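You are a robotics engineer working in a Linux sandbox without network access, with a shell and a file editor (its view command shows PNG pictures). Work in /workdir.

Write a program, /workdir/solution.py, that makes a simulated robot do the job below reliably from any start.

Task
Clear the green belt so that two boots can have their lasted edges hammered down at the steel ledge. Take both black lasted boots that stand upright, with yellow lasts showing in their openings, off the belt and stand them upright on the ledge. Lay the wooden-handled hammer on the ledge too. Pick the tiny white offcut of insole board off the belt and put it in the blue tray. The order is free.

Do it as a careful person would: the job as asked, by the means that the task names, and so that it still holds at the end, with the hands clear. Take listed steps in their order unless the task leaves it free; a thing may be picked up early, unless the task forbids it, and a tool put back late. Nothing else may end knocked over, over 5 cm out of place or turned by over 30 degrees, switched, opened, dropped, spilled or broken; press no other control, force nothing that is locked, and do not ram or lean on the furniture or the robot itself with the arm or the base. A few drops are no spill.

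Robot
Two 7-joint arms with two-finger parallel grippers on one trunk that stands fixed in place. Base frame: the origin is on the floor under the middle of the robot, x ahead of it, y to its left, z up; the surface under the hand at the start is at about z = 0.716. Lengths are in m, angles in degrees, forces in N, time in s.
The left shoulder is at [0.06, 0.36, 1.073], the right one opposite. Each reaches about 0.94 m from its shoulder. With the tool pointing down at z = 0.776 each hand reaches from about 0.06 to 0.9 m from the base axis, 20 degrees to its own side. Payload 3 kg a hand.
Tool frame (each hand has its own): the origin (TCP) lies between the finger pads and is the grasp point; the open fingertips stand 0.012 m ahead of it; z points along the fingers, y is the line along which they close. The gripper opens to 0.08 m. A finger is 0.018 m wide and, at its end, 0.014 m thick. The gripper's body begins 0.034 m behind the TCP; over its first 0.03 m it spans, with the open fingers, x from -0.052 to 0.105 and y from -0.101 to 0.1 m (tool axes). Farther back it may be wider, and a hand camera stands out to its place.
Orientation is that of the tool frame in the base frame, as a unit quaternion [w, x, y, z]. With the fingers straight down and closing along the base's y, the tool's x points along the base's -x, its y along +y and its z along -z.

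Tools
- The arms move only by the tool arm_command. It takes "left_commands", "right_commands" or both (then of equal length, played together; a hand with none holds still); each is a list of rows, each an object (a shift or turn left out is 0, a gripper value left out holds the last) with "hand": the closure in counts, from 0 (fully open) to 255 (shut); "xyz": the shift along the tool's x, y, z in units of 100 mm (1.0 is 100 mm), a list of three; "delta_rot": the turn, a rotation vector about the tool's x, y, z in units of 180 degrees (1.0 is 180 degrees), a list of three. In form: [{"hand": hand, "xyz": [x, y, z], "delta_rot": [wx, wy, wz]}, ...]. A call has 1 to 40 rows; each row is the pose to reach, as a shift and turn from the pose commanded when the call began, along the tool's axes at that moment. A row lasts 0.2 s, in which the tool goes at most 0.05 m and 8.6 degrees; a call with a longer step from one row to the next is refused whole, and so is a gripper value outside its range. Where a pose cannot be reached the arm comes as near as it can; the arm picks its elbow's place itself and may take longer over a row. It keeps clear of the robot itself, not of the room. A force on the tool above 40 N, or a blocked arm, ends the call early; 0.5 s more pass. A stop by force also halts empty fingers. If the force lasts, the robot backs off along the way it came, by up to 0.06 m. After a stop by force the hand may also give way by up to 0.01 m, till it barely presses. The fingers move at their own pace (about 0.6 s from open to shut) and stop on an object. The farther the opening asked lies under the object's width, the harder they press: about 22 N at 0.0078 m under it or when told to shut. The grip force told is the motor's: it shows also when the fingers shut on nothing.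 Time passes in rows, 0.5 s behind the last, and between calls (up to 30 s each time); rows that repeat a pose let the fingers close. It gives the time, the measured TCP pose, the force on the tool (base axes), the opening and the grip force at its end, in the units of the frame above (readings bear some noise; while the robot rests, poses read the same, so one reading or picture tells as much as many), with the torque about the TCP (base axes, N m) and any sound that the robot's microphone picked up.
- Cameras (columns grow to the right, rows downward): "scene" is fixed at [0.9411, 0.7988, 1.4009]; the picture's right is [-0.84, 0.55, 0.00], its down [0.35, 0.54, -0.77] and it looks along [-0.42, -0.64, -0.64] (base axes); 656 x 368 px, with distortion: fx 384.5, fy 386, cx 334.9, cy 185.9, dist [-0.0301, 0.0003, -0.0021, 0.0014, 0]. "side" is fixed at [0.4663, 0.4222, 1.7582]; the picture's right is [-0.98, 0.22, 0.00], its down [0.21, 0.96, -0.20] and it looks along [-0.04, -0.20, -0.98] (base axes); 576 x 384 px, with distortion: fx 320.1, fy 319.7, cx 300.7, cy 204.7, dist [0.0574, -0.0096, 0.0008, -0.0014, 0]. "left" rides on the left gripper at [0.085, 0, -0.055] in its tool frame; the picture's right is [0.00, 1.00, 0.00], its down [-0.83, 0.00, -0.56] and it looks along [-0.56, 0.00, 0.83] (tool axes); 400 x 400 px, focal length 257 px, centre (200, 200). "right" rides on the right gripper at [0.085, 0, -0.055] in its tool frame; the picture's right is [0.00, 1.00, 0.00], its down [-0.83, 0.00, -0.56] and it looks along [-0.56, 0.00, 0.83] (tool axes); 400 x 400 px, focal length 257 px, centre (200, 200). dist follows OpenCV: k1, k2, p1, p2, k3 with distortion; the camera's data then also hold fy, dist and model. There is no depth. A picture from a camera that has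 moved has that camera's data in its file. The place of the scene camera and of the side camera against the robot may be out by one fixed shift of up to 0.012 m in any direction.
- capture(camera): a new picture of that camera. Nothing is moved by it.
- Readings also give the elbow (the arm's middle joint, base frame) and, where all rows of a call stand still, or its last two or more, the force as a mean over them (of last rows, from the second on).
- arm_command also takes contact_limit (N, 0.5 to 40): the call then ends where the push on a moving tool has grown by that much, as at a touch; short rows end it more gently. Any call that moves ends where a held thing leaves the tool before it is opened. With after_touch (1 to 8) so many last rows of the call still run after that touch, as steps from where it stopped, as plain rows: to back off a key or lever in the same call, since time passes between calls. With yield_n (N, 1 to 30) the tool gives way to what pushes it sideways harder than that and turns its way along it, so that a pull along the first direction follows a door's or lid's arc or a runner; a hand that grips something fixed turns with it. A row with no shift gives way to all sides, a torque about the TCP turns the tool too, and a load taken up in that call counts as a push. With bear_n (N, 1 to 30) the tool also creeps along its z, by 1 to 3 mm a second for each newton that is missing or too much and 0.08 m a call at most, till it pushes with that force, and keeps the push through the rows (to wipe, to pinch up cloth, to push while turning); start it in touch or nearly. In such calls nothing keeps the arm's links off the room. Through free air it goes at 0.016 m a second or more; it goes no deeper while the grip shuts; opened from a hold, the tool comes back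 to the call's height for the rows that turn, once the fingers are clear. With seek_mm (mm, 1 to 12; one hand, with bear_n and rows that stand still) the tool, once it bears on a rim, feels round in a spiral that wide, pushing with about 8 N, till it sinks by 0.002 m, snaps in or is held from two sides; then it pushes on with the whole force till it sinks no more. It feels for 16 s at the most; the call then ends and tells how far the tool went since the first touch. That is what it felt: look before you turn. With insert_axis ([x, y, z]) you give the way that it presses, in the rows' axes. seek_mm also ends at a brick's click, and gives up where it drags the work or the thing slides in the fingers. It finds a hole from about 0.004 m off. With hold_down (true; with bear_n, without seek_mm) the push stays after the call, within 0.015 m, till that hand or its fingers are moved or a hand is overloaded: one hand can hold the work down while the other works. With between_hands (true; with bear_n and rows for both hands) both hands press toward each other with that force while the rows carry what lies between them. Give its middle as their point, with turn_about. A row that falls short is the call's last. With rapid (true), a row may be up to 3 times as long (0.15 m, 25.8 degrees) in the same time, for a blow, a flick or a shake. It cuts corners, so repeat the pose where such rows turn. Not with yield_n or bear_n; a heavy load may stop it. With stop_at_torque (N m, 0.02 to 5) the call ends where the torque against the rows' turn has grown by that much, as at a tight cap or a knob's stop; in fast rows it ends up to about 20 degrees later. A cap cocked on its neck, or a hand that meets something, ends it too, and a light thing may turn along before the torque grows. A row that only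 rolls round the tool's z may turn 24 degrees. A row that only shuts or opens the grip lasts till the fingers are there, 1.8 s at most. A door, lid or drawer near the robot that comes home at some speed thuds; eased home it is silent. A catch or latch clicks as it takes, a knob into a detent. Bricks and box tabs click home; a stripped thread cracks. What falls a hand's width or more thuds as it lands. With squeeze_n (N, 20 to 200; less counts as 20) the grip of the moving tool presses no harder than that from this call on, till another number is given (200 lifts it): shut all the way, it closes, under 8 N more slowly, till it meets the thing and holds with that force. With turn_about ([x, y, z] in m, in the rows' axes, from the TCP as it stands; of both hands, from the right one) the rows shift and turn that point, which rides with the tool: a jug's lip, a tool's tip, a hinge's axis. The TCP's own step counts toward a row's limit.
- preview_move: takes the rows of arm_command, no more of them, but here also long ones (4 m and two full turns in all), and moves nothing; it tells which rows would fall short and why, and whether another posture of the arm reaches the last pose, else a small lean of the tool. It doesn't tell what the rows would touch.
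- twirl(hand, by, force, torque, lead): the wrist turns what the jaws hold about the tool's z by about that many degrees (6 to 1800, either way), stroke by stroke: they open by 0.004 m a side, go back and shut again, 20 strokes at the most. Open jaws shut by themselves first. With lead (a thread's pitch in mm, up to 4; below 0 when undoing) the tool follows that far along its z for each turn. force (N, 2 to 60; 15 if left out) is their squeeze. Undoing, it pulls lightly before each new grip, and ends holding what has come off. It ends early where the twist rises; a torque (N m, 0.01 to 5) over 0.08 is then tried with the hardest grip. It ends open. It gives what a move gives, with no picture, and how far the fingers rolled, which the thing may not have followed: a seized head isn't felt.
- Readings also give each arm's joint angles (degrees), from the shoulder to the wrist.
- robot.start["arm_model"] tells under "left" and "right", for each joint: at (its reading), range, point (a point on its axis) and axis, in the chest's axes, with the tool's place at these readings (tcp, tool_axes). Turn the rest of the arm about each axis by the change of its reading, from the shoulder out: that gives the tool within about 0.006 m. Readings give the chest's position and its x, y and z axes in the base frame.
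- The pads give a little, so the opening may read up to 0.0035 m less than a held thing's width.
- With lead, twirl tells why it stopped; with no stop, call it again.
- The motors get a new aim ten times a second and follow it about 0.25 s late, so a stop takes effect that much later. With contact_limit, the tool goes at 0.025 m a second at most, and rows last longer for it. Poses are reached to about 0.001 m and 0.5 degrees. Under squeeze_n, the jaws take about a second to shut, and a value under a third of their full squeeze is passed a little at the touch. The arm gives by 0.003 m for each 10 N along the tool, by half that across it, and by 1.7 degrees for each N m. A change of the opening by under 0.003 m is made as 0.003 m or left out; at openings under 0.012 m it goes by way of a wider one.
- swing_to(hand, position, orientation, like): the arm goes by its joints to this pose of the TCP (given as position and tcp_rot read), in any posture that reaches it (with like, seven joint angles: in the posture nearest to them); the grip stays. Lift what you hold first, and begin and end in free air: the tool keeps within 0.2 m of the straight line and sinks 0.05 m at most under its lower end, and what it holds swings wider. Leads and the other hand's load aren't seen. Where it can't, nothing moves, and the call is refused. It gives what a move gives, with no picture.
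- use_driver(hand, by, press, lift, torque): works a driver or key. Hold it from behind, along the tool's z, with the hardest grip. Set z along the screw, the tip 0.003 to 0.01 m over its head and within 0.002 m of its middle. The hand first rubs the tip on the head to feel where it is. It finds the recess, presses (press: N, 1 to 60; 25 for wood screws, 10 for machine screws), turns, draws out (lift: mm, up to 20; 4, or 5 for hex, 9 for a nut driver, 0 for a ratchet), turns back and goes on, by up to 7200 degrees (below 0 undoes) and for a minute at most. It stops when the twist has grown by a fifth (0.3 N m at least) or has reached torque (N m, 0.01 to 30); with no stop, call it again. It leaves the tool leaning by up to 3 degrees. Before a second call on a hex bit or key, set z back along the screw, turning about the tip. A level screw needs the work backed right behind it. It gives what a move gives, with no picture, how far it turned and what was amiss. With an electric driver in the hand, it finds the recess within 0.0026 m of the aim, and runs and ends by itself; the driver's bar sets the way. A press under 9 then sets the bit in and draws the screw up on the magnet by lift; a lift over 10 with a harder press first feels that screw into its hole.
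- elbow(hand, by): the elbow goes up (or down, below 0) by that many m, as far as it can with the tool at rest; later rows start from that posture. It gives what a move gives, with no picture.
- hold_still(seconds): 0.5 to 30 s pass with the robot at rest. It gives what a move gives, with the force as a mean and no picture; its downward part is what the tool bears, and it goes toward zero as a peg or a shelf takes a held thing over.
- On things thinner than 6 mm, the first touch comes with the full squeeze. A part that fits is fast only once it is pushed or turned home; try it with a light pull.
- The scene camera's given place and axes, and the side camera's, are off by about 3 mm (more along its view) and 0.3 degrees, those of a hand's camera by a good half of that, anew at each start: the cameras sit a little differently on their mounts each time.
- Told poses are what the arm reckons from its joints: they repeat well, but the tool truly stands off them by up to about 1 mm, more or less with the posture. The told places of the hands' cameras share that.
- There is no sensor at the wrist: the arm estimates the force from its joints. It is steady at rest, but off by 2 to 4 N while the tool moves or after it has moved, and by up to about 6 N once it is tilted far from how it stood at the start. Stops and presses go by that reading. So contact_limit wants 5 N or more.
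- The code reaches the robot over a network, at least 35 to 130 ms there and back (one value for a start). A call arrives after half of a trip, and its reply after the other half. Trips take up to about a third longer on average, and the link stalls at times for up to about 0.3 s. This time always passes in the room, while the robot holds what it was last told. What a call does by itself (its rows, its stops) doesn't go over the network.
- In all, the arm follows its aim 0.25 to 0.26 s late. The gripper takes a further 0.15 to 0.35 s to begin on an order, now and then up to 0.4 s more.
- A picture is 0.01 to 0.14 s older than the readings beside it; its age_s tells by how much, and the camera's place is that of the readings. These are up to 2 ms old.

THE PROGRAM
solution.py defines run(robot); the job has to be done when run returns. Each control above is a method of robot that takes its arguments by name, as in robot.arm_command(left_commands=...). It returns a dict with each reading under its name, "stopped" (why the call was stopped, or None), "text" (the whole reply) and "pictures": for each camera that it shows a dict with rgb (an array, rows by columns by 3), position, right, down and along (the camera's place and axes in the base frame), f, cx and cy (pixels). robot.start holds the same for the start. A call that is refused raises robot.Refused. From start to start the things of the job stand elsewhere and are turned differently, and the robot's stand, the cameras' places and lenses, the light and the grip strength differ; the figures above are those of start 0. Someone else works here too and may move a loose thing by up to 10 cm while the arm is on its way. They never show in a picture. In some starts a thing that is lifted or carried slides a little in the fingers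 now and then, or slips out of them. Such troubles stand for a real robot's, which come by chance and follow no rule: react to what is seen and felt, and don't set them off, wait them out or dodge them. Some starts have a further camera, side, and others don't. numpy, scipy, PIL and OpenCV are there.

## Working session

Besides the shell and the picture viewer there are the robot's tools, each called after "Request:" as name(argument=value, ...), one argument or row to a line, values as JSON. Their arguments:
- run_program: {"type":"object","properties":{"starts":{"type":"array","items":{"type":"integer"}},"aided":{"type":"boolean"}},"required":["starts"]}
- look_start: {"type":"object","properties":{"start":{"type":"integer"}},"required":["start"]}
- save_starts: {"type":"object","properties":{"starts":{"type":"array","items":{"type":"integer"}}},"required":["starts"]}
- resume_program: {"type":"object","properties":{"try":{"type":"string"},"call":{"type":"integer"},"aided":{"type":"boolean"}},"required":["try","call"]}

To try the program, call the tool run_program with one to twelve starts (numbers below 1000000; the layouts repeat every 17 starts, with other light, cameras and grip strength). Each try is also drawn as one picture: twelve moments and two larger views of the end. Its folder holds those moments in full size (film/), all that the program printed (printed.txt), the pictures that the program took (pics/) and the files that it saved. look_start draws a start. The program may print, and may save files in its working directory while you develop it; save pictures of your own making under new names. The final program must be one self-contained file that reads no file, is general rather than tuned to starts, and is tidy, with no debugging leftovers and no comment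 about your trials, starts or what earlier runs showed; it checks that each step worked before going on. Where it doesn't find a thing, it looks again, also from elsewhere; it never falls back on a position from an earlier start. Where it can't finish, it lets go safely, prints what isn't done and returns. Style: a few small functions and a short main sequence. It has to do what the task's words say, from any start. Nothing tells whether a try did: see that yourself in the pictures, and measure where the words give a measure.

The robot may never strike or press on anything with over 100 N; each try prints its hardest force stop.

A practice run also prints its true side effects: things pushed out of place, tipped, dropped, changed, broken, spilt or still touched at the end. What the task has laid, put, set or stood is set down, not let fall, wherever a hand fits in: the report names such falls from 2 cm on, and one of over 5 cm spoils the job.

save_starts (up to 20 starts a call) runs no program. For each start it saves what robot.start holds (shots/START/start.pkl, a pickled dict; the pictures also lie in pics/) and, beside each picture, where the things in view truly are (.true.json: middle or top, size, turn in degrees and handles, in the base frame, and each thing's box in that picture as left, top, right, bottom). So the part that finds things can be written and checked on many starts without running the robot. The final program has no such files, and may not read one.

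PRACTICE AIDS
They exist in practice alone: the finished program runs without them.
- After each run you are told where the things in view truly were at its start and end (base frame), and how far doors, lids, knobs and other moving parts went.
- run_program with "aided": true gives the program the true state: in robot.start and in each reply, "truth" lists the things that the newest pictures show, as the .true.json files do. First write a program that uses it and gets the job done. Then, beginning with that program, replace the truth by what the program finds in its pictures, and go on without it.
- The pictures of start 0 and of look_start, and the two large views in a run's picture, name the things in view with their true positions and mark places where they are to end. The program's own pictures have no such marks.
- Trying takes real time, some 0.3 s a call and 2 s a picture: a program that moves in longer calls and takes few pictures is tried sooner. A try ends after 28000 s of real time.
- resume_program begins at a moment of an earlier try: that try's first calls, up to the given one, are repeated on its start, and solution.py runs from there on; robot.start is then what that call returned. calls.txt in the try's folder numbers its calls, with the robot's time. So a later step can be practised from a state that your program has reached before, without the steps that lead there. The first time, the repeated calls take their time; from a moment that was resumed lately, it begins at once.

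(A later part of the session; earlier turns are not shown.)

Request:
run_program(
  starts=[8],
  aided=true,
)

```text
start 8: the program ran to its end; ended at 223 s after 137 calls; force stops 4, the hardest at 78 N; side effects: none; picture: runs/004_start8/film.png
truly, at the start (base frame, m): insole offcut middle [0.788, 0.034, 0.717], turned -44.0 degrees; scrap tray middle [0.399, 0.255, 0.739], turned -170.0 degrees; shoe hammer middle [0.626, -0.054, 0.729], turned 54.0 degrees; steel ledge top [0.407, 0.15, 0.72], turned 0.0 degrees; lasted boot middle [0.63, 0.18, 0.779], turned 23.0 degrees; lasted boot middle [0.628, 0.466, 0.779], turned 81.0 degrees; lasting pincers middle [0.354, -0.086, 0.728], turned -97.0 degrees; green pincer handle middle [0.33, -0.076, 0.728], turned to 12.9 degrees (shut 0.0, open 32.0); flask cap middle [0.252, 0.522, 0.636], turned 0.0 degrees; outer heel margin of the first open boot middle [0.346, -0.33, 0.79], turned to 72.0 degrees (shut 0.0, open 125.0)
truly, at the end (base frame, m): insole offcut middle [0.788, 0.034, 0.717], turned -44.0 degrees; scrap tray middle [0.399, 0.255, 0.739], turned -170.0 degrees; shoe hammer middle [0.626, -0.054, 0.729], turned 54.0 degrees; steel ledge top [0.407, 0.15, 0.72], turned 0.0 degrees; lasted boot middle [0.621, 0.173, 0.779], turned 22.0 degrees; lasted boot middle [0.628, 0.466, 0.779], turned 81.0 degrees; outer ball margin of the first open boot middle [0.347, -0.403, 0.799], turned to 72.0 degrees (shut 0.0, open 125.0); outer heel margin of the first open boot middle [0.346, -0.33, 0.79], turned to 72.0 degrees (shut 0.0, open 125.0); half-lasted boot middle [0.43, -0.381, 0.755], turned -89.0 degrees; lasting pincers middle [0.354, -0.086, 0.728], turned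 -97.0 degrees; green pincer handle middle [0.33, -0.076, 0.728], turned to 12.9 degrees (shut 0.0, open 32.0)
truly, parts that move: green pincer handle turns from 0 (shut) to 32 (open) degrees: 12.9 at the start, 12.9 to 12.9 on the way, 12.9 at the end; outer heel margin of the first open boot turns from 0 (shut) to 125 (open) degrees: 72 at the start, 72 to 72 on the way, 72 at the end; outer ball margin of the first open boot turns from 0 (shut) to 125 (open) degrees: 72 at the start, 72 to 72 on the way, 72 at the end
e row's line, as far along as the tool got
set 169.9 [0.6216, 0.1738, 0.7981] F [0.3, 1.1, -2.1] T [-0.4, -0.09, 0.12] w 0.0355 39.9 q [5.0, 33.3, 12.8, 117.2, -13.6, 30.7, -130.6] el [0.2978, 0.3211, 1.2929]
=== grasp -0.0 0.078 ([0.631, 0.177, 0.779], 22.0, 0, [0.716, 0.842])
down 179.2 [0.631, 0.1765, 0.7952] F [-0.8, 1.79, 6.12] T [-0.14, -0.06, 0.08] w 0.0798 0.1 q [3.9, 34.7, 13.5, 115.4, -14.8, 31.2, -130.0] el [0.3039, 0.3239, 1.2871]
shut 181.7 [0.6316, 0.1769, 0.7953] F [1.92, 1.29, 2.93] T [-0.1, -0.1, 0.11] w 0.0 31.8 q [3.8, 34.7, 13.5, 115.3, -14.8, 31.2, -130.0] el [0.3039, 0.3239, 1.2871]
([0.621, 0.173, 0.779], 22.0, 0, [0.716, 0.842])
up 184.9 [0.6313, 0.1762, 0.8348] F [0.98, 0.01, 0.28] T [-0.05, 0.08, 0.0] w 0.0 31.4 q [2.4, 30.0, 15.5, 115.9, -13.2, 35.8, -131.6] el [0.286, 0.329, 1.307]
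([0.621, 0.173, 0.779], 22.0, 0, [0.716, 0.842])
([0.621, 0.173, 0.779], 22.0, 0, [0.716, 0.842])
STOP stopped in row 2 (left hand): the force on the tool changed by as much as was asked; the commanded pose now lies on the row's line, as far along as the tool got
set 194.9 [0.6322, 0.1775, 0.7955] F [-0.4, 1.6, 3.9] T [-0.09, -0.07, 0.17] w 0.0 32.1 q [2.5, 35.0, 14.8, 114.8, -15.7, 32.1, -130.1] el [0.3058, 0.3281, 1.2863]
=== grasp 0.01 0.07 ([0.621, 0.173, 0.779], 22.0, 0, [0.716, 0.842])
STOP stopped in row 3 (left hand): the force on the tool passed its limit at 57 N (the readings are from after the stop); the commanded pose is now the measured one
down 205.5 [0.6327, 0.1763, 0.7957] F [-0.44, 1.59, 1.47] T [-0.11, -0.04, -0.01] w 0.08 0.0 q [1.9, 35.2, 15.5, 114.8, -16.9, 32.0, -128.7] el [0.3059, 0.3299, 1.285]
shut 208.2 [0.6325, 0.1763, 0.7957] F [-0.3, 1.35, 0.39] T [-0.1, -0.04, -0.01] w 0.0 28.2 q [1.9, 35.2, 15.5, 114.8, -16.9, 32.0, -128.8] el [0.3059, 0.3299, 1.285]
([0.621, 0.173, 0.779], 22.0, 0, [0.716, 0.842])
up 211.4 [0.6324, 0.1761, 0.8351] F [0.15, 0.02, 1.29] T [-0.02, -0.12, 0.05] w 0.0 28.7 q [0.3, 30.4, 17.5, 115.8, -15.0, 35.8, -130.0] el [0.288, 0.334, 1.3061]
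([0.621, 0.173, 0.779], 22.0, 0, [0.716, 0.842])
([0.621, 0.173, 0.779], 22.0, 0, [0.716, 0.842])
STOP stopped in row 2 (left hand): the force on the tool passed its limit at 78 N (the readings are from after the stop); the commanded pose is now the measured one
set 219.8 [0.6335, 0.1757, 0.795] F [0.8, 0.5, 1.6] T [-0.21, 0.06, -0.04] w 0.0 2.2 q [0.9, 35.8, 16.6, 114.0, -17.6, 33.1, -128.5] el [0.3082, 0.333, 1.283]
([0.621, 0.173, 0.779], 22.0, 0, [0.716, 0.842])
```

```bash
cd /workdir; d=$(ls -d runs/* | tail -1); sed 's/ q \[.*//' $d/printed.txt
```

```text
=== grasp -0.045 0.092 ([0.63, 0.18, 0.779], 23.0, 0, [0.716, 0.842])
down 13.5 [0.5885, 0.1621, 0.8083] F [0.74, 0.47, 1.16] T [-0.23, -0.05, 0.03] w 0.08 0.0
shut 16.6 [0.5885, 0.1622, 0.8084] F [0.66, 0.0, 4.25] T [-0.22, 0.04, 0.06] w 0.042 41.0
([0.63, 0.18, 0.779], 24.0, 0, [0.716, 0.842])
up 19.8 [0.5883, 0.162, 0.8473] F [0.87, -0.17, -3.97] T [-0.21, 0.07, 0.04] w 0.042 40.5
([0.623, 0.177, 0.804], 23.0, 15, [0.714, 0.894])
([0.624, 0.177, 0.805], 23.0, 15, [0.715, 0.894])
STOP stopped in row 2 (left hand): the force on the tool changed by as much as was asked; the commanded pose now lies on the row's line, as far along as the tool got
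set 28.1 [0.5881, 0.1613, 0.8093] F [-1.2, 0.2, -1.6] T [-0.11, -0.24, 0.12] w 0.042 40.4
=== grasp -0.03 0.092 ([0.629, 0.179, 0.779], 23.0, 0, [0.716, 0.842])
down 36.9 [0.6021, 0.1679, 0.808] F [0.39, 0.75, 0.46] T [-0.09, -0.07, 0.11] w 0.08 0.0
shut 40.1 [0.6021, 0.1676, 0.8081] F [-0.08, 0.78, 0.76] T [-0.2, -0.14, 0.12] w 0.041 40.3
([0.629, 0.179, 0.779], 23.0, 0, [0.716, 0.842])
up 43.5 [0.6018, 0.1675, 0.8477] F [0.19, -0.07, -4.54] T [-0.04, -0.06, 0.03] w 0.041 40.8
([0.629, 0.179, 0.818], 23.0, 0, [0.755, 0.882])
([0.629, 0.179, 0.818], 23.0, 1, [0.754, 0.883])
STOP stopped in row 2 (left hand): the force on the tool changed by as much as was asked; the commanded pose now lies on the row's line, as far along as the tool got
set 51.9 [0.6023, 0.1675, 0.808] F [0.7, 1.2, -3.2] T [-0.2, 0.0, 0.16] w 0.041 40.6
=== grasp -0.02 0.092 ([0.629, 0.179, 0.779], 23.0, 0, [0.716, 0.842])
down 60.6 [0.6107, 0.1706, 0.808] F [-0.15, -0.67, -0.36] T [0.02, -0.06, 0.03] w 0.08 0.0
shut 63.6 [0.6102, 0.1712, 0.808] F [-1.06, -0.08, -0.02] T [-0.05, -0.28, 0.15] w 0.0387 40.3
([0.629, 0.179, 0.779], 23.0, 0, [0.716, 0.842])
up 66.8 [0.6107, 0.1707, 0.8479] F [0.05, -0.02, -4.51] T [-0.03, 0.03, -0.02] w 0.0387 40.5
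([0.63, 0.179, 0.819], 23.0, 0, [0.755, 0.882])
([0.629, 0.179, 0.819], 23.0, 0, [0.755, 0.883])
STOP stopped in row 2 (left hand): the force on the tool changed by as much as was asked; the commanded pose now lies on the row's line, as far along as the tool got
set 75.0 [0.6106, 0.171, 0.808] F [1.1, 0.8, -3.2] T [-0.18, 0.01, 0.07] w 0.0387 40.6
=== grasp -0.012 0.09 ([0.63, 0.179, 0.779], 23.0, 0, [0.716, 0.842])
down 84.5 [0.6185, 0.1749, 0.8055] F [-0.1, 0.68, 1.35] T [-0.09, -0.03, 0.18] w 0.08 0.1
shut 87.6 [0.6185, 0.1747, 0.8056] F [-0.34, 0.34, 1.54] T [0.02, 0.02, 0.18] w 0.0355 38.0
([0.629, 0.179, 0.779], 23.0, 0, [0.716, 0.842])
up 90.8 [0.6191, 0.1755, 0.8455] F [-0.22, 0.15, -3.4] T [-0.04, -0.13, 0.15] w 0.0357 37.8
([0.63, 0.18, 0.819], 22.0, 0, [0.755, 0.882])
([0.63, 0.18, 0.819], 23.0, 0, [0.756, 0.882])
STOP stopped in row 2 (left hand): the force on the tool changed by as much as was asked; the commanded pose now lies on the row's line, as far along as the tool got
set 99.2 [0.6192, 0.1745, 0.8058] F [0.5, 0.3, -2.7] T [-0.02, -0.02, 0.17] w 0.0355 38.5
=== grasp -0.03 0.082 ([0.63, 0.179, 0.779], 22.0, 0, [0.716, 0.842])
down 108.4 [0.6015, 0.1677, 0.7985] F [0.26, 0.25, 2.37] T [-0.09, -0.08, 0.09] w 0.08 0.1
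shut 111.2 [0.6014, 0.1676, 0.7986] F [-0.2, 0.42, 2.68] T [-0.16, -0.1, 0.15] w 0.0418 40.5
([0.63, 0.179, 0.779], 22.0, 0, [0.716, 0.842])
up 114.4 [0.6019, 0.1675, 0.8383] F [0.55, 1.13, -4.42] T [-0.37, 0.01, -0.08] w 0.0418 40.9
([0.63, 0.179, 0.817], 22.0, 3, [0.749, 0.885])
([0.629, 0.179, 0.816], 22.0, 4, [0.746, 0.886])
STOP stopped in row 2 (left hand): the force on the tool changed by as much as was asked; the commanded pose now lies on the row's line, as far along as the tool got
set 122.8 [0.6018, 0.1664, 0.7984] F [-1.1, 0.8, -1.4] T [-0.21, -0.21, 0.21] w 0.0418 40.8
=== grasp -0.02 0.082 ([0.631, 0.178, 0.779], 22.0, 0, [0.716, 0.842])
down 131.9 [0.6126, 0.1702, 0.7984] F [-0.08, 0.15, 1.37] T [-0.06, 0.03, 0.14] w 0.0798 0.0
shut 134.7 [0.6124, 0.1705, 0.7981] F [0.24, 2.98, 1.26] T [0.1, -0.02, 0.15] w 0.0395 40.6
([0.631, 0.178, 0.779], 22.0, 0, [0.716, 0.842])
up 137.9 [0.6125, 0.1702, 0.8385] F [0.92, 0.05, -5.01] T [-0.09, 0.06, -0.03] w 0.0395 40.4
([0.631, 0.177, 0.819], 22.0, 0, [0.755, 0.883])
([0.631, 0.178, 0.819], 22.0, 0, [0.756, 0.882])
STOP stopped in row 2 (left hand): the force on the tool changed by as much as was asked; the commanded pose now lies on the row's line, as far along as the tool got
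set 146.2 [0.6119, 0.1703, 0.798] F [1.3, -0.7, -2.6] T [0.08, 0.21, 0.25] w 0.0395 40.5
=== grasp -0.01 0.082 ([0.63, 0.177, 0.779], 22.0, 0, [0.716, 0.842])
down 155.4 [0.6214, 0.1736, 0.7983] F [0.19, 0.31, 1.63] T [-0.02, -0.1, 0.07] w 0.0795 0.0
shut 158.4 [0.6213, 0.1737, 0.7983] F [-0.11, 0.49, 2.01] T [0.0, -0.11, 0.08] w 0.0355 40.0
([0.631, 0.177, 0.779], 22.0, 0, [0.716, 0.842])
up 161.6 [0.6213, 0.1733, 0.8382] F [0.12, -0.22, -4.07] T [-0.11, -0.15, 0.16] w 0.0355 41.0
([0.63, 0.177, 0.819], 22.0, 0, [0.756, 0.882])
([0.63, 0.177, 0.819], 22.0, 0, [0.756, 0.882])
STOP stopped in row 2 (left hand): the force on the tool changed by as much as was asked; the commanded pose now lies on the row's line, as far along as the tool got
set 169.9 [0.6216, 0.1738, 0.7981] F [0.3, 1.1, -2.1] T [-0.4, -0.09, 0.12] w 0.0355 39.9
=== grasp -0.0 0.078 ([0.631, 0.177, 0.779], 22.0, 0, [0.716, 0.842])
down 179.2 [0.631, 0.1765, 0.7952] F [-0.8, 1.79, 6.12] T [-0.14, -0.06, 0.08] w 0.0798 0.1
shut 181.7 [0.6316, 0.1769, 0.7953] F [1.92, 1.29, 2.93] T [-0.1, -0.1, 0.11] w 0.0 31.8
([0.621, 0.173, 0.779], 22.0, 0, [0.716, 0.842])
up 184.9 [0.6313, 0.1762, 0.8348] F [0.98, 0.01, 0.28] T [-0.05, 0.08, 0.0] w 0.0 31.4
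([0.621, 0.173, 0.779], 22.0, 0, [0.716, 0.842])
([0.621, 0.173, 0.779], 22.0, 0, [0.716, 0.842])
STOP stopped in row 2 (left hand): the force on the tool changed by as much as was asked; the commanded pose now lies on the row's line, as far along as the tool got
set 194.9 [0.6322, 0.1775, 0.7955] F [-0.4, 1.6, 3.9] T [-0.09, -0.07, 0.17] w 0.0 32.1
=== grasp 0.01 0.07 ([0.621, 0.173, 0.779], 22.0, 0, [0.716, 0.842])
STOP stopped in row 3 (left hand): the force on the tool passed its limit at 57 N (the readings are from after the stop); the commanded pose is now the measured one
down 205.5 [0.6327, 0.1763, 0.7957] F [-0.44, 1.59, 1.47] T [-0.11, -0.04, -0.01] w 0.08 0.0
shut 208.2 [0.6325, 0.1763, 0.7957] F [-0.3, 1.35, 0.39] T [-0.1, -0.04, -0.01] w 0.0 28.2
([0.621, 0.173, 0.779], 22.0, 0, [0.716, 0.842])
up 211.4 [0.6324, 0.1761, 0.8351] F [0.15, 0.02, 1.29] T [-0.02, -0.12, 0.05] w 0.0 28.7
([0.621, 0.173, 0.779], 22.0, 0, [0.716, 0.842])
([0.621, 0.173, 0.779], 22.0, 0, [0.716, 0.842])
STOP stopped in row 2 (left hand): the force on the tool passed its limit at 78 N (the readings are from after the stop); the commanded pose is now the measured one
set 219.8 [0.6335, 0.1757, 0.795] F [0.8, 0.5, 1.6] T [-0.21, 0.06, -0.04] w 0.0 2.2
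([0.621, 0.173, 0.779], 22.0, 0, [0.716, 0.842])
```

```bash
cd /workdir; cat > proto.py <<'E'
import numpy as np, pickle
from scipy.spatial.transform import Rotation as Rot
DOWN=Rot.from_matrix(np.diag([-1.,1,-1]))
def ori(yaw,tilt=0): return Rot.from_euler('z',yaw,degrees=True)*DOWN*Rot.from_euler('y',tilt,degrees=True)
def wrap(a): return (a+180)%360-180
S={}
def note(r):
    for t in r.get('truth',[]):
        if t['name'] in('lasted boot','shoe hammer','insole offcut','scrap tray'):
            k=t['name']
            if k=='lasted boot':
                c=[kk for kk in S if kk.startswith('boot')]
                c=[kk for kk in c if np.linalg.norm(np.array(S[kk]['centre'])-t['centre'])<0.001]
                if c: S[c[0]]=t; continue
                c=[kk for kk in S if kk.startswith('boot')]
                if len(c)<2: k='boot%d'%len(c)
                else:
                    others=[u for u in r['truth'] if u['name']=='lasted boot' and u is not t]
                    k=min(c,key=lambda kk:np.linalg.norm(np.array(S[kk]['centre'])-t['centre'])-(np.linalg.norm(np.array(S[kk]['centre'])-others[0]['centre']) if others else 0))
            if k in S and np.linalg.norm(np.array(S[k]['centre'])-t['centre'])>0.002: print('      ~',k,t['centre'],t['yaw'],t['tilt'])
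            S[k]=t
class Arm:
    def __init__(s,robot,name):
        s.robot=robot; s.name=name; s.r=robot.start; s.yaw=0.; s.tilt=0.; s.sg=1 if name=='left' else -1
    @property
    def p(s): return np.array(s.r[s.name+'_position'])
    @property
    def R(s):
        w,x,y,z=s.r[s.name+'_tcp_rot']; return Rot.from_quat([x,y,z,w])
    def ok(s,p,yaw):
        az=np.degrees(np.arctan2(p[1]-0.36*s.sg,p[0]-0.06)); return -190<s.sg*(yaw-az)<100
    def go(s,p,yaw=None,tilt=0,step=0.04,hand=None,tag='',**kw):
        yaw=s.yaw if yaw is None else yaw
        p=np.array(p,float);p0=s.p
        n=max(1,int(np.ceil(max(np.linalg.norm(p-p0)/step,np.hypot(yaw-s.yaw,tilt-s.tilt)/8))))
        poses=[(p0+(p-p0)*k/n,ori(s.yaw+(yaw-s.yaw)*k/n,s.tilt+(tilt-s.tilt)*k/n)) for k in range(1,n+1)]
        m=20 if abs(yaw-s.yaw)>160 else 40
        s.yaw,s.tilt=yaw,tilt
        for i in range(0,n,m):
            rows=[{'xyz':list(s.R.inv().apply(q-s.p)*10),'delta_rot':list((s.R.inv()*Q).as_rotvec()/np.pi)} for q,Q in poses[i:i+m]]
            if hand is not None:
                for o in rows:o['hand']=hand
            s.r=s.robot.arm_command(**{s.name+'_commands':rows},**kw)
            if s.r['stopped']: print('  STOP',s.r['stopped'][:100]); break
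        s.info(tag+' err %.4f'%np.linalg.norm(s.p-p))
    def grip(s,h,**kw):
        s.r=s.robot.arm_command(**{s.name+'_commands':[{'hand':h}]},**kw); s.info('grip')
    def info(s,tag=''):
        r=s.r;n=s.name
        print(n[0],tag,r['t'],r[n+'_position'],'F',r[n+'_force'],'w',r[n+'_width'],r[n+'_gripper_force'],'q',r[n+'_joint angles'],'el',r[n+'_elbow'],[(k,v) for k,v in r.items() if 'sound' in k or 'hear' in k] or '')
        note(r)
    def look(s,tag,cam=None):
        cam=cam or s.name
        r=s.robot.capture(camera=cam); VIEWS.append((tag,r['pictures'][cam],r['truth'],s.r[s.name+'_width'])); note(r)
    def camera_to(s,cam,yaw,tilt): s.go(np.array(cam)-ori(yaw,tilt).apply([0.085,0,-0.055]),yaw,tilt,tag='view')
VIEWS=[]
def dirv(yaw): return np.array([np.cos(np.radians(yaw)),np.sin(np.radians(yaw)),0])
def job(A,key,gx,gz,spot,spot_yaws,carry,width,dz):
    for attempt in range(3):
        def grasp():
            t=S[key]; g=np.array(t['centre'])+dirv(t['yaw'])*gx; g[2]=gz; return g,t['yaw']
        g,ty=grasp()
        if S[key]['tilt']>20 and key!='insole offcut' and S[key]['tilt']<160: print('FALLEN');return
        opts=[(abs(y0-A.yaw)*0.3+abs(wrap(sy-ty)),y0,wrap(sy-ty),sy) for y0 in wrap(ty)+180*np.arange(-2,3) for sy in spot_yaws(ty) if A.ok(g,y0) and A.ok(spot,y0+wrap(sy-ty))]
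        _,y0,d,sy=min(opts)
        print('==',key,g,ty,'->',spot,sy)
        A.go([A.p[0],A.p[1],max(A.p[2],0.93)])
        A.camera_to(np.r_[S[key]['centre'][:2],gz+0.27]+dirv(y0)*-0.1,y0,10); A.look('over '+key)
        g,t2=grasp(); y0+=wrap(t2-ty); d=wrap(sy-t2)
        A.go(g+[0,0,0.1],y0,hand=width,tag='hover'); A.look('hover '+key)
        g,t3=grasp(); y0+=wrap(t3-t2); d=wrap(sy-t3)
        A.go(g+[0,0,0.045],y0,tag='low'); A.look('low '+key)
        if np.linalg.norm(grasp()[0]-g)>0.004: print('MOVED LATE'); continue
        if key=='insole offcut':
            A.go(g+[0,0,0.004],step=0.01,contact_limit=6)
            A.go(g-[0,0,0.004],step=0.001,contact_limit=5,tag='touch'); A.go(A.p+[0,0,0.0007],tag='off')
        else: A.go(g,step=0.004,contact_limit=8,tag='down')
        A.look('at '+key)
        if np.linalg.norm(grasp()[0]-g)>0.004: print('MOVED VERY LATE'); continue
        A.grip(255,squeeze_n=20 if key=='insole offcut' else 200); z=A.p[2]
        A.go(A.p+[0,0,0.03],step=0.01,tag='lift'); A.look('held '+key)
        A.go(np.r_[A.p[:2],gz+carry],step=0.02,tag='lift')
        if key=='insole offcut': spot=S['scrap tray']['centre']
        q=np.r_[spot[:2],gz+carry]+dirv(sy)*gx
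        if A.r[A.name+'_width']>0.003: A.go(q,y0+d,step=0.025,tag='carry'); A.look('carried '+key)
        if A.r[A.name+'_width']<0.003: print('LOST',A.r['text'][-300:]); A.grip(0); A.look('lost','scene'); continue
        if key=='insole offcut' and np.linalg.norm(np.array(S['scrap tray']['centre'])-spot)>0.01:
            q=np.r_[S['scrap tray']['centre'][:2],gz+carry]; A.go(q,tag='tray moved')
        A.go(np.r_[q[:2],z+dz+0.012],step=0.01,contact_limit=8,tag='lower')
        A.go(np.r_[q[:2],z+dz-0.008],step=0.0015,contact_limit=5,tag='set')
        A.grip(width); A.go(A.p+[0,0,0.06],step=0.015); A.look('left '+key); A.go(np.r_[A.p[:2],0.98],hand=0); A.look('placed '+key)
        return
def run(robot):
    note(robot.start)
    xl,yl,_=[t for t in robot.start['truth'] if t['name']=='steel ledge'][0]['top']
    L=Arm(robot,'left');R=Arm(robot,'right')
    try:
        R.camera_to([0.37,-0.07,1.22],0,10); R.look('ledge'); L.camera_to([0.37,0.5,1.22],0,10); L.look('ledge')
        R.camera_to([0.58,-0.05,1.17],0,5); R.look('belt'); L.camera_to([0.56,0.42,1.2],0,5); L.look('belt')
        R.go([0.45,-0.3,1.05],0)
        bs=sorted(['boot0','boot1'],key=lambda k:-S[k]['centre'][1])
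        for k,y in zip(bs,[0.64,0.49]):
            job(L,k,-0.02,0.716+0.09,np.array([xl+0.01,y]),lambda ty:[-50,130],0.14,0,0.004)
        L.go([0.45,0.42,1.05],0)
        job(R,'shoe hammer',0.06,0.731,np.array([xl+0.055,yl-0.27]),lambda ty:[-90],0.07,80,0.004)
        job(R,'insole offcut',0,0.728,np.array(S['scrap tray']['centre']),lambda ty:[ty-20,ty+20,ty-70,ty+70],0.06,160,0.007)
        R.go([0.45,-0.1,1.05],0)
        R.camera_to([0.37,-0.07,1.22],0,10); R.look('end'); L.camera_to([0.37,0.5,1.22],0,10); L.look('end')
    finally:
        pickle.dump(VIEWS,open('views.pkl','wb'))
E
cp proto.py solution.py
```

```text
(no output)
```

Request:
run_program(
  starts=[4],
  aided=true,
)

```text
start 4: the program crashed; ended at 34 s after 34 calls; force stops 0; side effects: none; picture: runs/005_start4/film.png
truly, at the start (base frame, m): insole offcut middle [0.767, 0.116, 0.717], turned 63.0 degrees; scrap tray middle [0.38, 0.302, 0.737], turned 55.0 degrees; shoe hammer middle [0.697, -0.013, 0.729], turned -13.0 degrees; steel ledge top [0.407, 0.15, 0.72], turned 0.0 degrees; lasted boot middle [0.623, 0.217, 0.779], turned 28.0 degrees; lasted boot middle [0.738, 0.467, 0.779], turned 30.0 degrees; lasting pincers middle [0.354, -0.086, 0.728], turned -97.0 degrees; green pincer handle middle [0.33, -0.076, 0.728], turned to 12.9 degrees (shut 0.0, open 32.0); line lamp switch middle [0.117, 0.536, 1.2], turned to 12.0 degrees (shut -12.0, open 12.0); flask cap middle [0.252, 0.522, 0.636], turned 0.0 degrees; outer heel margin of the first open boot middle [0.346, -0.33, 0.79], turned to 72.0 degrees (shut 0.0, open 125.0); half-lasted boot middle [0.43, -0.381, 0.755], turned -89.0 degrees
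truly, at the end (base frame, m): insole offcut middle [0.767, 0.116, 0.717], turned 63.0 degrees; scrap tray middle [0.38, 0.302, 0.737], turned 55.0 degrees; shoe hammer middle [0.697, -0.013, 0.729], turned -13.0 degrees; steel ledge top [0.407, 0.15, 0.72], turned 0.0 degrees; lasted boot middle [0.623, 0.217, 0.779], turned 28.0 degrees; lasted boot middle [0.65, 0.47, 0.779], turned 11.0 degrees; outer heel margin of the first open boot middle [0.346, -0.33, 0.79], turned to 72.0 degrees (shut 0.0, open 125.0); outer ball margin of the first open boot middle [0.347, -0.403, 0.799], turned to 72.0 degrees (shut 0.0, open 125.0); half-lasted boot middle [0.43, -0.381, 0.755], turned -89.0 degrees; lasting pincers middle [0.354, -0.086, 0.728], turned -97.0 degrees; green pincer handle middle [0.33, -0.076, 0.728], turned to 12.9 degrees (shut 0.0, open 32.0); mobile phone middle [0.41, 0.83, 0.724], turned 100.0 degrees
truly, parts that move: green pincer handle turns from 0 (shut) to 32 (open) degrees: 12.9 at the start, 12.9 to 12.9 on the way, 12.9 at the end; line lamp switch turns from -12 (shut) to 12 (open) degrees: 12 at the start, 12 to 12 on the way, 12 at the end; outer heel margin of the first open boot turns from 0 (shut) to 125 (open) degrees: 72 at the start, 72 to 72 on the way, 72 at the end; outer ball margin of the first open boot turns from 0 (shut) to 125 (open) degrees: 72 at the start, 72 to 72 on the way, 72 at the end
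7309, 0.3857, 0.8053] F [0.5, -1.3, 0.4] w 0.08 0.1 q [-0.1, 42.1, -2.3, 97.6, 2.6, 40.5, 33.0] el [0.3329, 0.3641, 1.252] 
l grip 27.0 [0.7306, 0.3861, 0.8052] F [-1.1, 1.6, 1.3] w 0.0388 44.9 q [-0.2, 42.1, -2.3, 97.7, 2.7, 40.4, 32.9] el [0.3329, 0.3641, 1.252] 
l lift err 0.0010 28.3 [0.7298, 0.3856, 0.8355] F [1.4, -0.1, -3.3] w 0.038 40.0 q [0.2, 38.5, -2.7, 99.0, 2.3, 42.4, 33.3] el [0.3212, 0.363, 1.2691] 
      ~ boot1 [0.744, 0.395, 0.807] 37.0 1
l lift err 0.0012 30.6 [0.7309, 0.3852, 0.9459] F [0.3, -0.7, -4.2] w 0.0356 43.0 q [0.6, 28.7, -3.2, 97.2, 2.0, 54.3, 34.0] el [0.284, 0.3621, 1.3108] 
      ~ boot1 [0.742, 0.393, 0.915] 38.0 0
  STOP stopped in row 7 (left hand): the held thing left the tool; the commanded pose is now the measured o
l carry err 0.2597 32.5 [0.6043, 0.4898, 0.9465] F [1.7, -1.0, 0.3] w 0.0004 0.0 q [-11.0, 11.2, -2.4, 123.9, 0.6, 45.0, -10.7] el [0.1989, 0.391, 1.3671] [('heard', 'thud')]
      ~ boot1 [0.65, 0.47, 0.779] 11.0 0
LOST 8]
left joints allow a turn about the tool's z of: [200.0, -130.0]
chest position: [0.0003, -0.0001, 1.073]
chest axes: [[1.0, 0.0, -0.0002], [0.0, 1.0, 0.0001], [0.0002, -0.0001, 1.0]]
heard: thud
stopped in row 7 (left hand): the held thing left the tool; the commanded pose is now the measured one
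l grip 34.0 [0.6045, 0.4902, 0.9463] F [1.4, -0.6, -0.3] w 0.0796 0.1 q [-11.0, 11.3, -2.5, 123.8, 0.5, 45.1, -10.6] el [0.1989, 0.391, 1.3671] 
== boot1 [0.63036746 0.46618382 0.806     ] 11.0 -> [0.417 0.64 ] -50
Traceback (most recent call last):
  File "solution.py", line 103, in run
    job(L,k,-0.02,0.716+0.09,np.array([xl+0.01,y]),lambda ty:[-50,130],0.14,0,0.004)
    ~~~^^^^^^^^^^^^^^^^^^^^^^^^^^^^^^^^^^^^^^^^^^^^^^^^^^^^^^^^^^^^^^^^^^^^^^^^^^^^^
  File "solution.py", line 67, in job
    A.go([A.p[0],A.p[1],max(A.p[2],0.93)])
    ~~~~^^^^^^^^^^^^^^^^^^^^^^^^^^^^^^^^^^
  File "solution.py", line 43, in go
    s.r=s.robot.arm_command(**{s.name+'_commands':rows},**kw)
        ~~~~~~~~~~~~~~~~~~~^^^^^^^^^^^^^^^^^^^^^^^^^^^^^^^^^^
Refused: row 1 steps farther than a row can; nothing moved
```

```bash
cd /workdir; d=$(ls -d runs/* | tail -1); sed 's/ q \[.* el/ el/' $d/printed.txt | cut -c1-150
```

```text
r view err 0.0004 1.8 [0.4439, -0.0697, 1.1511] F [-0.3, 0.8, -1.1] w 0.08 0.1 el [0.0821, -0.3371, 1.398] 
l view err 0.0011 3.7 [0.4444, 0.5005, 1.152] F [1.7, -0.5, 0.9] w 0.08 0.1 el [0.0241, 0.3581, 1.3982] 
r view err 0.0006 5.5 [0.6602, -0.0504, 1.1075] F [-1.3, -1.6, 1.5] w 0.08 0.1 el [0.2521, -0.271, 1.3209] 
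l view err 0.0013 8.1 [0.6389, 0.4199, 1.1387] F [1.5, -0.5, 0.5] w 0.08 0.0 el [0.179, 0.373, 1.377] 
r  err 0.0010 10.6 [0.4499, -0.2998, 1.049] F [1.9, 0.8, -1.2] w 0.08 0.1 el [-0.0, -0.3799, 1.3941] 
== boot1 [0.72067949 0.457      0.806     ] 30.0 -> [0.417 0.64 ] -50
l  err 0.0016 11.3 [0.6384, 0.4186, 1.1379] F [1.5, -0.6, 0.6] w 0.08 0.0 el [0.1618, 0.3712, 1.3831] 
l view err 0.0008 13.4 [0.7161, 0.4535, 1.007] F [2.3, -1.1, 0.5] w 0.08 0.0 el [0.283, 0.3939, 1.3091] 
l hover err 0.0005 14.8 [0.7208, 0.4572, 0.9064] F [1.9, -0.9, -0.4] w 0.08 0.0 el [0.2931, 0.3889, 1.3] 
l low err 0.0003 16.0 [0.7207, 0.4573, 0.8511] F [1.8, -0.8, 0.7] w 0.08 0.0 el [0.3119, 0.39, 1.278] 
      ~ boot1 [0.745, 0.409, 0.779] 35.0 0
      ~ boot1 [0.746, 0.398, 0.779] 37.0 1
MOVED LATE
== boot1 [0.73002729 0.3859637  0.806     ] 37.0 -> [0.417 0.64 ] -50
l  err 0.0005 17.0 [0.7209, 0.4573, 0.9295] F [1.4, -0.2, -1.1] w 0.08 0.0 el [0.2851, 0.3872, 1.308] 
l view err 0.0012 18.9 [0.7274, 0.3831, 1.0073] F [0.5, -0.2, 0.8] w 0.08 0.0 el [0.2857, 0.3719, 1.3079] 
l hover err 0.0007 20.8 [0.7312, 0.3854, 0.9064] F [2.3, -0.7, 0.8] w 0.08 0.0 el [0.297, 0.363, 1.2971] 
l low err 0.0003 21.9 [0.7308, 0.3861, 0.851] F [0.2, -0.4, 1.7] w 0.08 0.0 el [0.3158, 0.3632, 1.2749] 
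l down err 0.0008 24.9 [0.7309, 0.3857, 0.8053] F [0.5, -1.3, 0.4] w 0.08 0.1 el [0.3329, 0.3641, 1.252] 
l grip 27.0 [0.7306, 0.3861, 0.8052] F [-1.1, 1.6, 1.3] w 0.0388 44.9 el [0.3329, 0.3641, 1.252] 
l lift err 0.0010 28.3 [0.7298, 0.3856, 0.8355] F [1.4, -0.1, -3.3] w 0.038 40.0 el [0.3212, 0.363, 1.2691] 
      ~ boot1 [0.744, 0.395, 0.807] 37.0 1
l lift err 0.0012 30.6 [0.7309, 0.3852, 0.9459] F [0.3, -0.7, -4.2] w 0.0356 43.0 el [0.284, 0.3621, 1.3108] 
      ~ boot1 [0.742, 0.393, 0.915] 38.0 0
  STOP stopped in row 7 (left hand): the held thing left the tool; the commanded pose is now the measured o
l carry err 0.2597 32.5 [0.6043, 0.4898, 0.9465] F [1.7, -1.0, 0.3] w 0.0004 0.0 el [0.1989, 0.391, 1.3671] [('heard', 'thud')]
      ~ boot1 [0.65, 0.47, 0.779] 11.0 0
LOST 8]
left joints allow a turn about the tool's z of: [200.0, -130.0]
chest position: [0.0003, -0.0001, 1.073]
chest axes: [[1.0, 0.0, -0.0002], [0.0, 1.0, 0.0001], [0.0002, -0.0001, 1.0]]
heard: thud
stopped in row 7 (left hand): the held thing left the tool; the commanded pose is now the measured one
l grip 34.0 [0.6045, 0.4902, 0.9463] F [1.4, -0.6, -0.3] w 0.0796 0.1 el [0.1989, 0.391, 1.3671] 
== boot1 [0.63036746 0.46618382 0.806     ] 11.0 -> [0.417 0.64 ] -50
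Traceback (most recent call last):
  File "solution.py", line 103, in run
    job(L,k,-0.02,0.716+0.09,np.array([xl+0.01,y]),lambda ty:[-50,130],0.14,0,0.004)
    ~~~^^^^^^^^^^^^^^^^^^^^^^^^^^^^^^^^^^^^^^^^^^^^^^^^^^^^^^^^^^^^^^^^^^^^^^^^^^^^^
  File "solution.py", line 67, in job
    A.go([A.p[0],A.p[1],max(A.p[2],0.93)])
    ~~~~^^^^^^^^^^^^^^^^^^^^^^^^^^^^^^^^^^
  File "solution.py", line 43, in go
    s.r=s.robot.arm_command(**{s.name+'_commands':rows},**kw)
        ~~~~~~~~~~~~~~~~~~~^^^^^^^^^^^^^^^^^^^^^^^^^^^^^^^^^^
Refused: row 1 steps farther than a row can; nothing moved
```

```bash
cd /workdir; python3 - <<'E'
s=open('proto.py').read()
s=s.replace("""            if s.r['stopped']: print('  STOP',s.r['stopped'][:100]); break
""","""            if s.r['stopped']:
                print('  STOP',s.r['stopped'][:100])
                y=s.R.apply([0,1,0]); m_=np.degrees(np.arctan2(-y[0],y[1])); q=s.r[s.name+'_joint angles']
                est=np.degrees(np.arctan2(s.p[1]-0.36*s.sg,s.p[0]-0.06))+s.sg*q[6]
                s.yaw=est+wrap(m_-est); break
""")
open('proto.py','w').write(s)
E
cp proto.py solution.py
```

```text
(no output)
```

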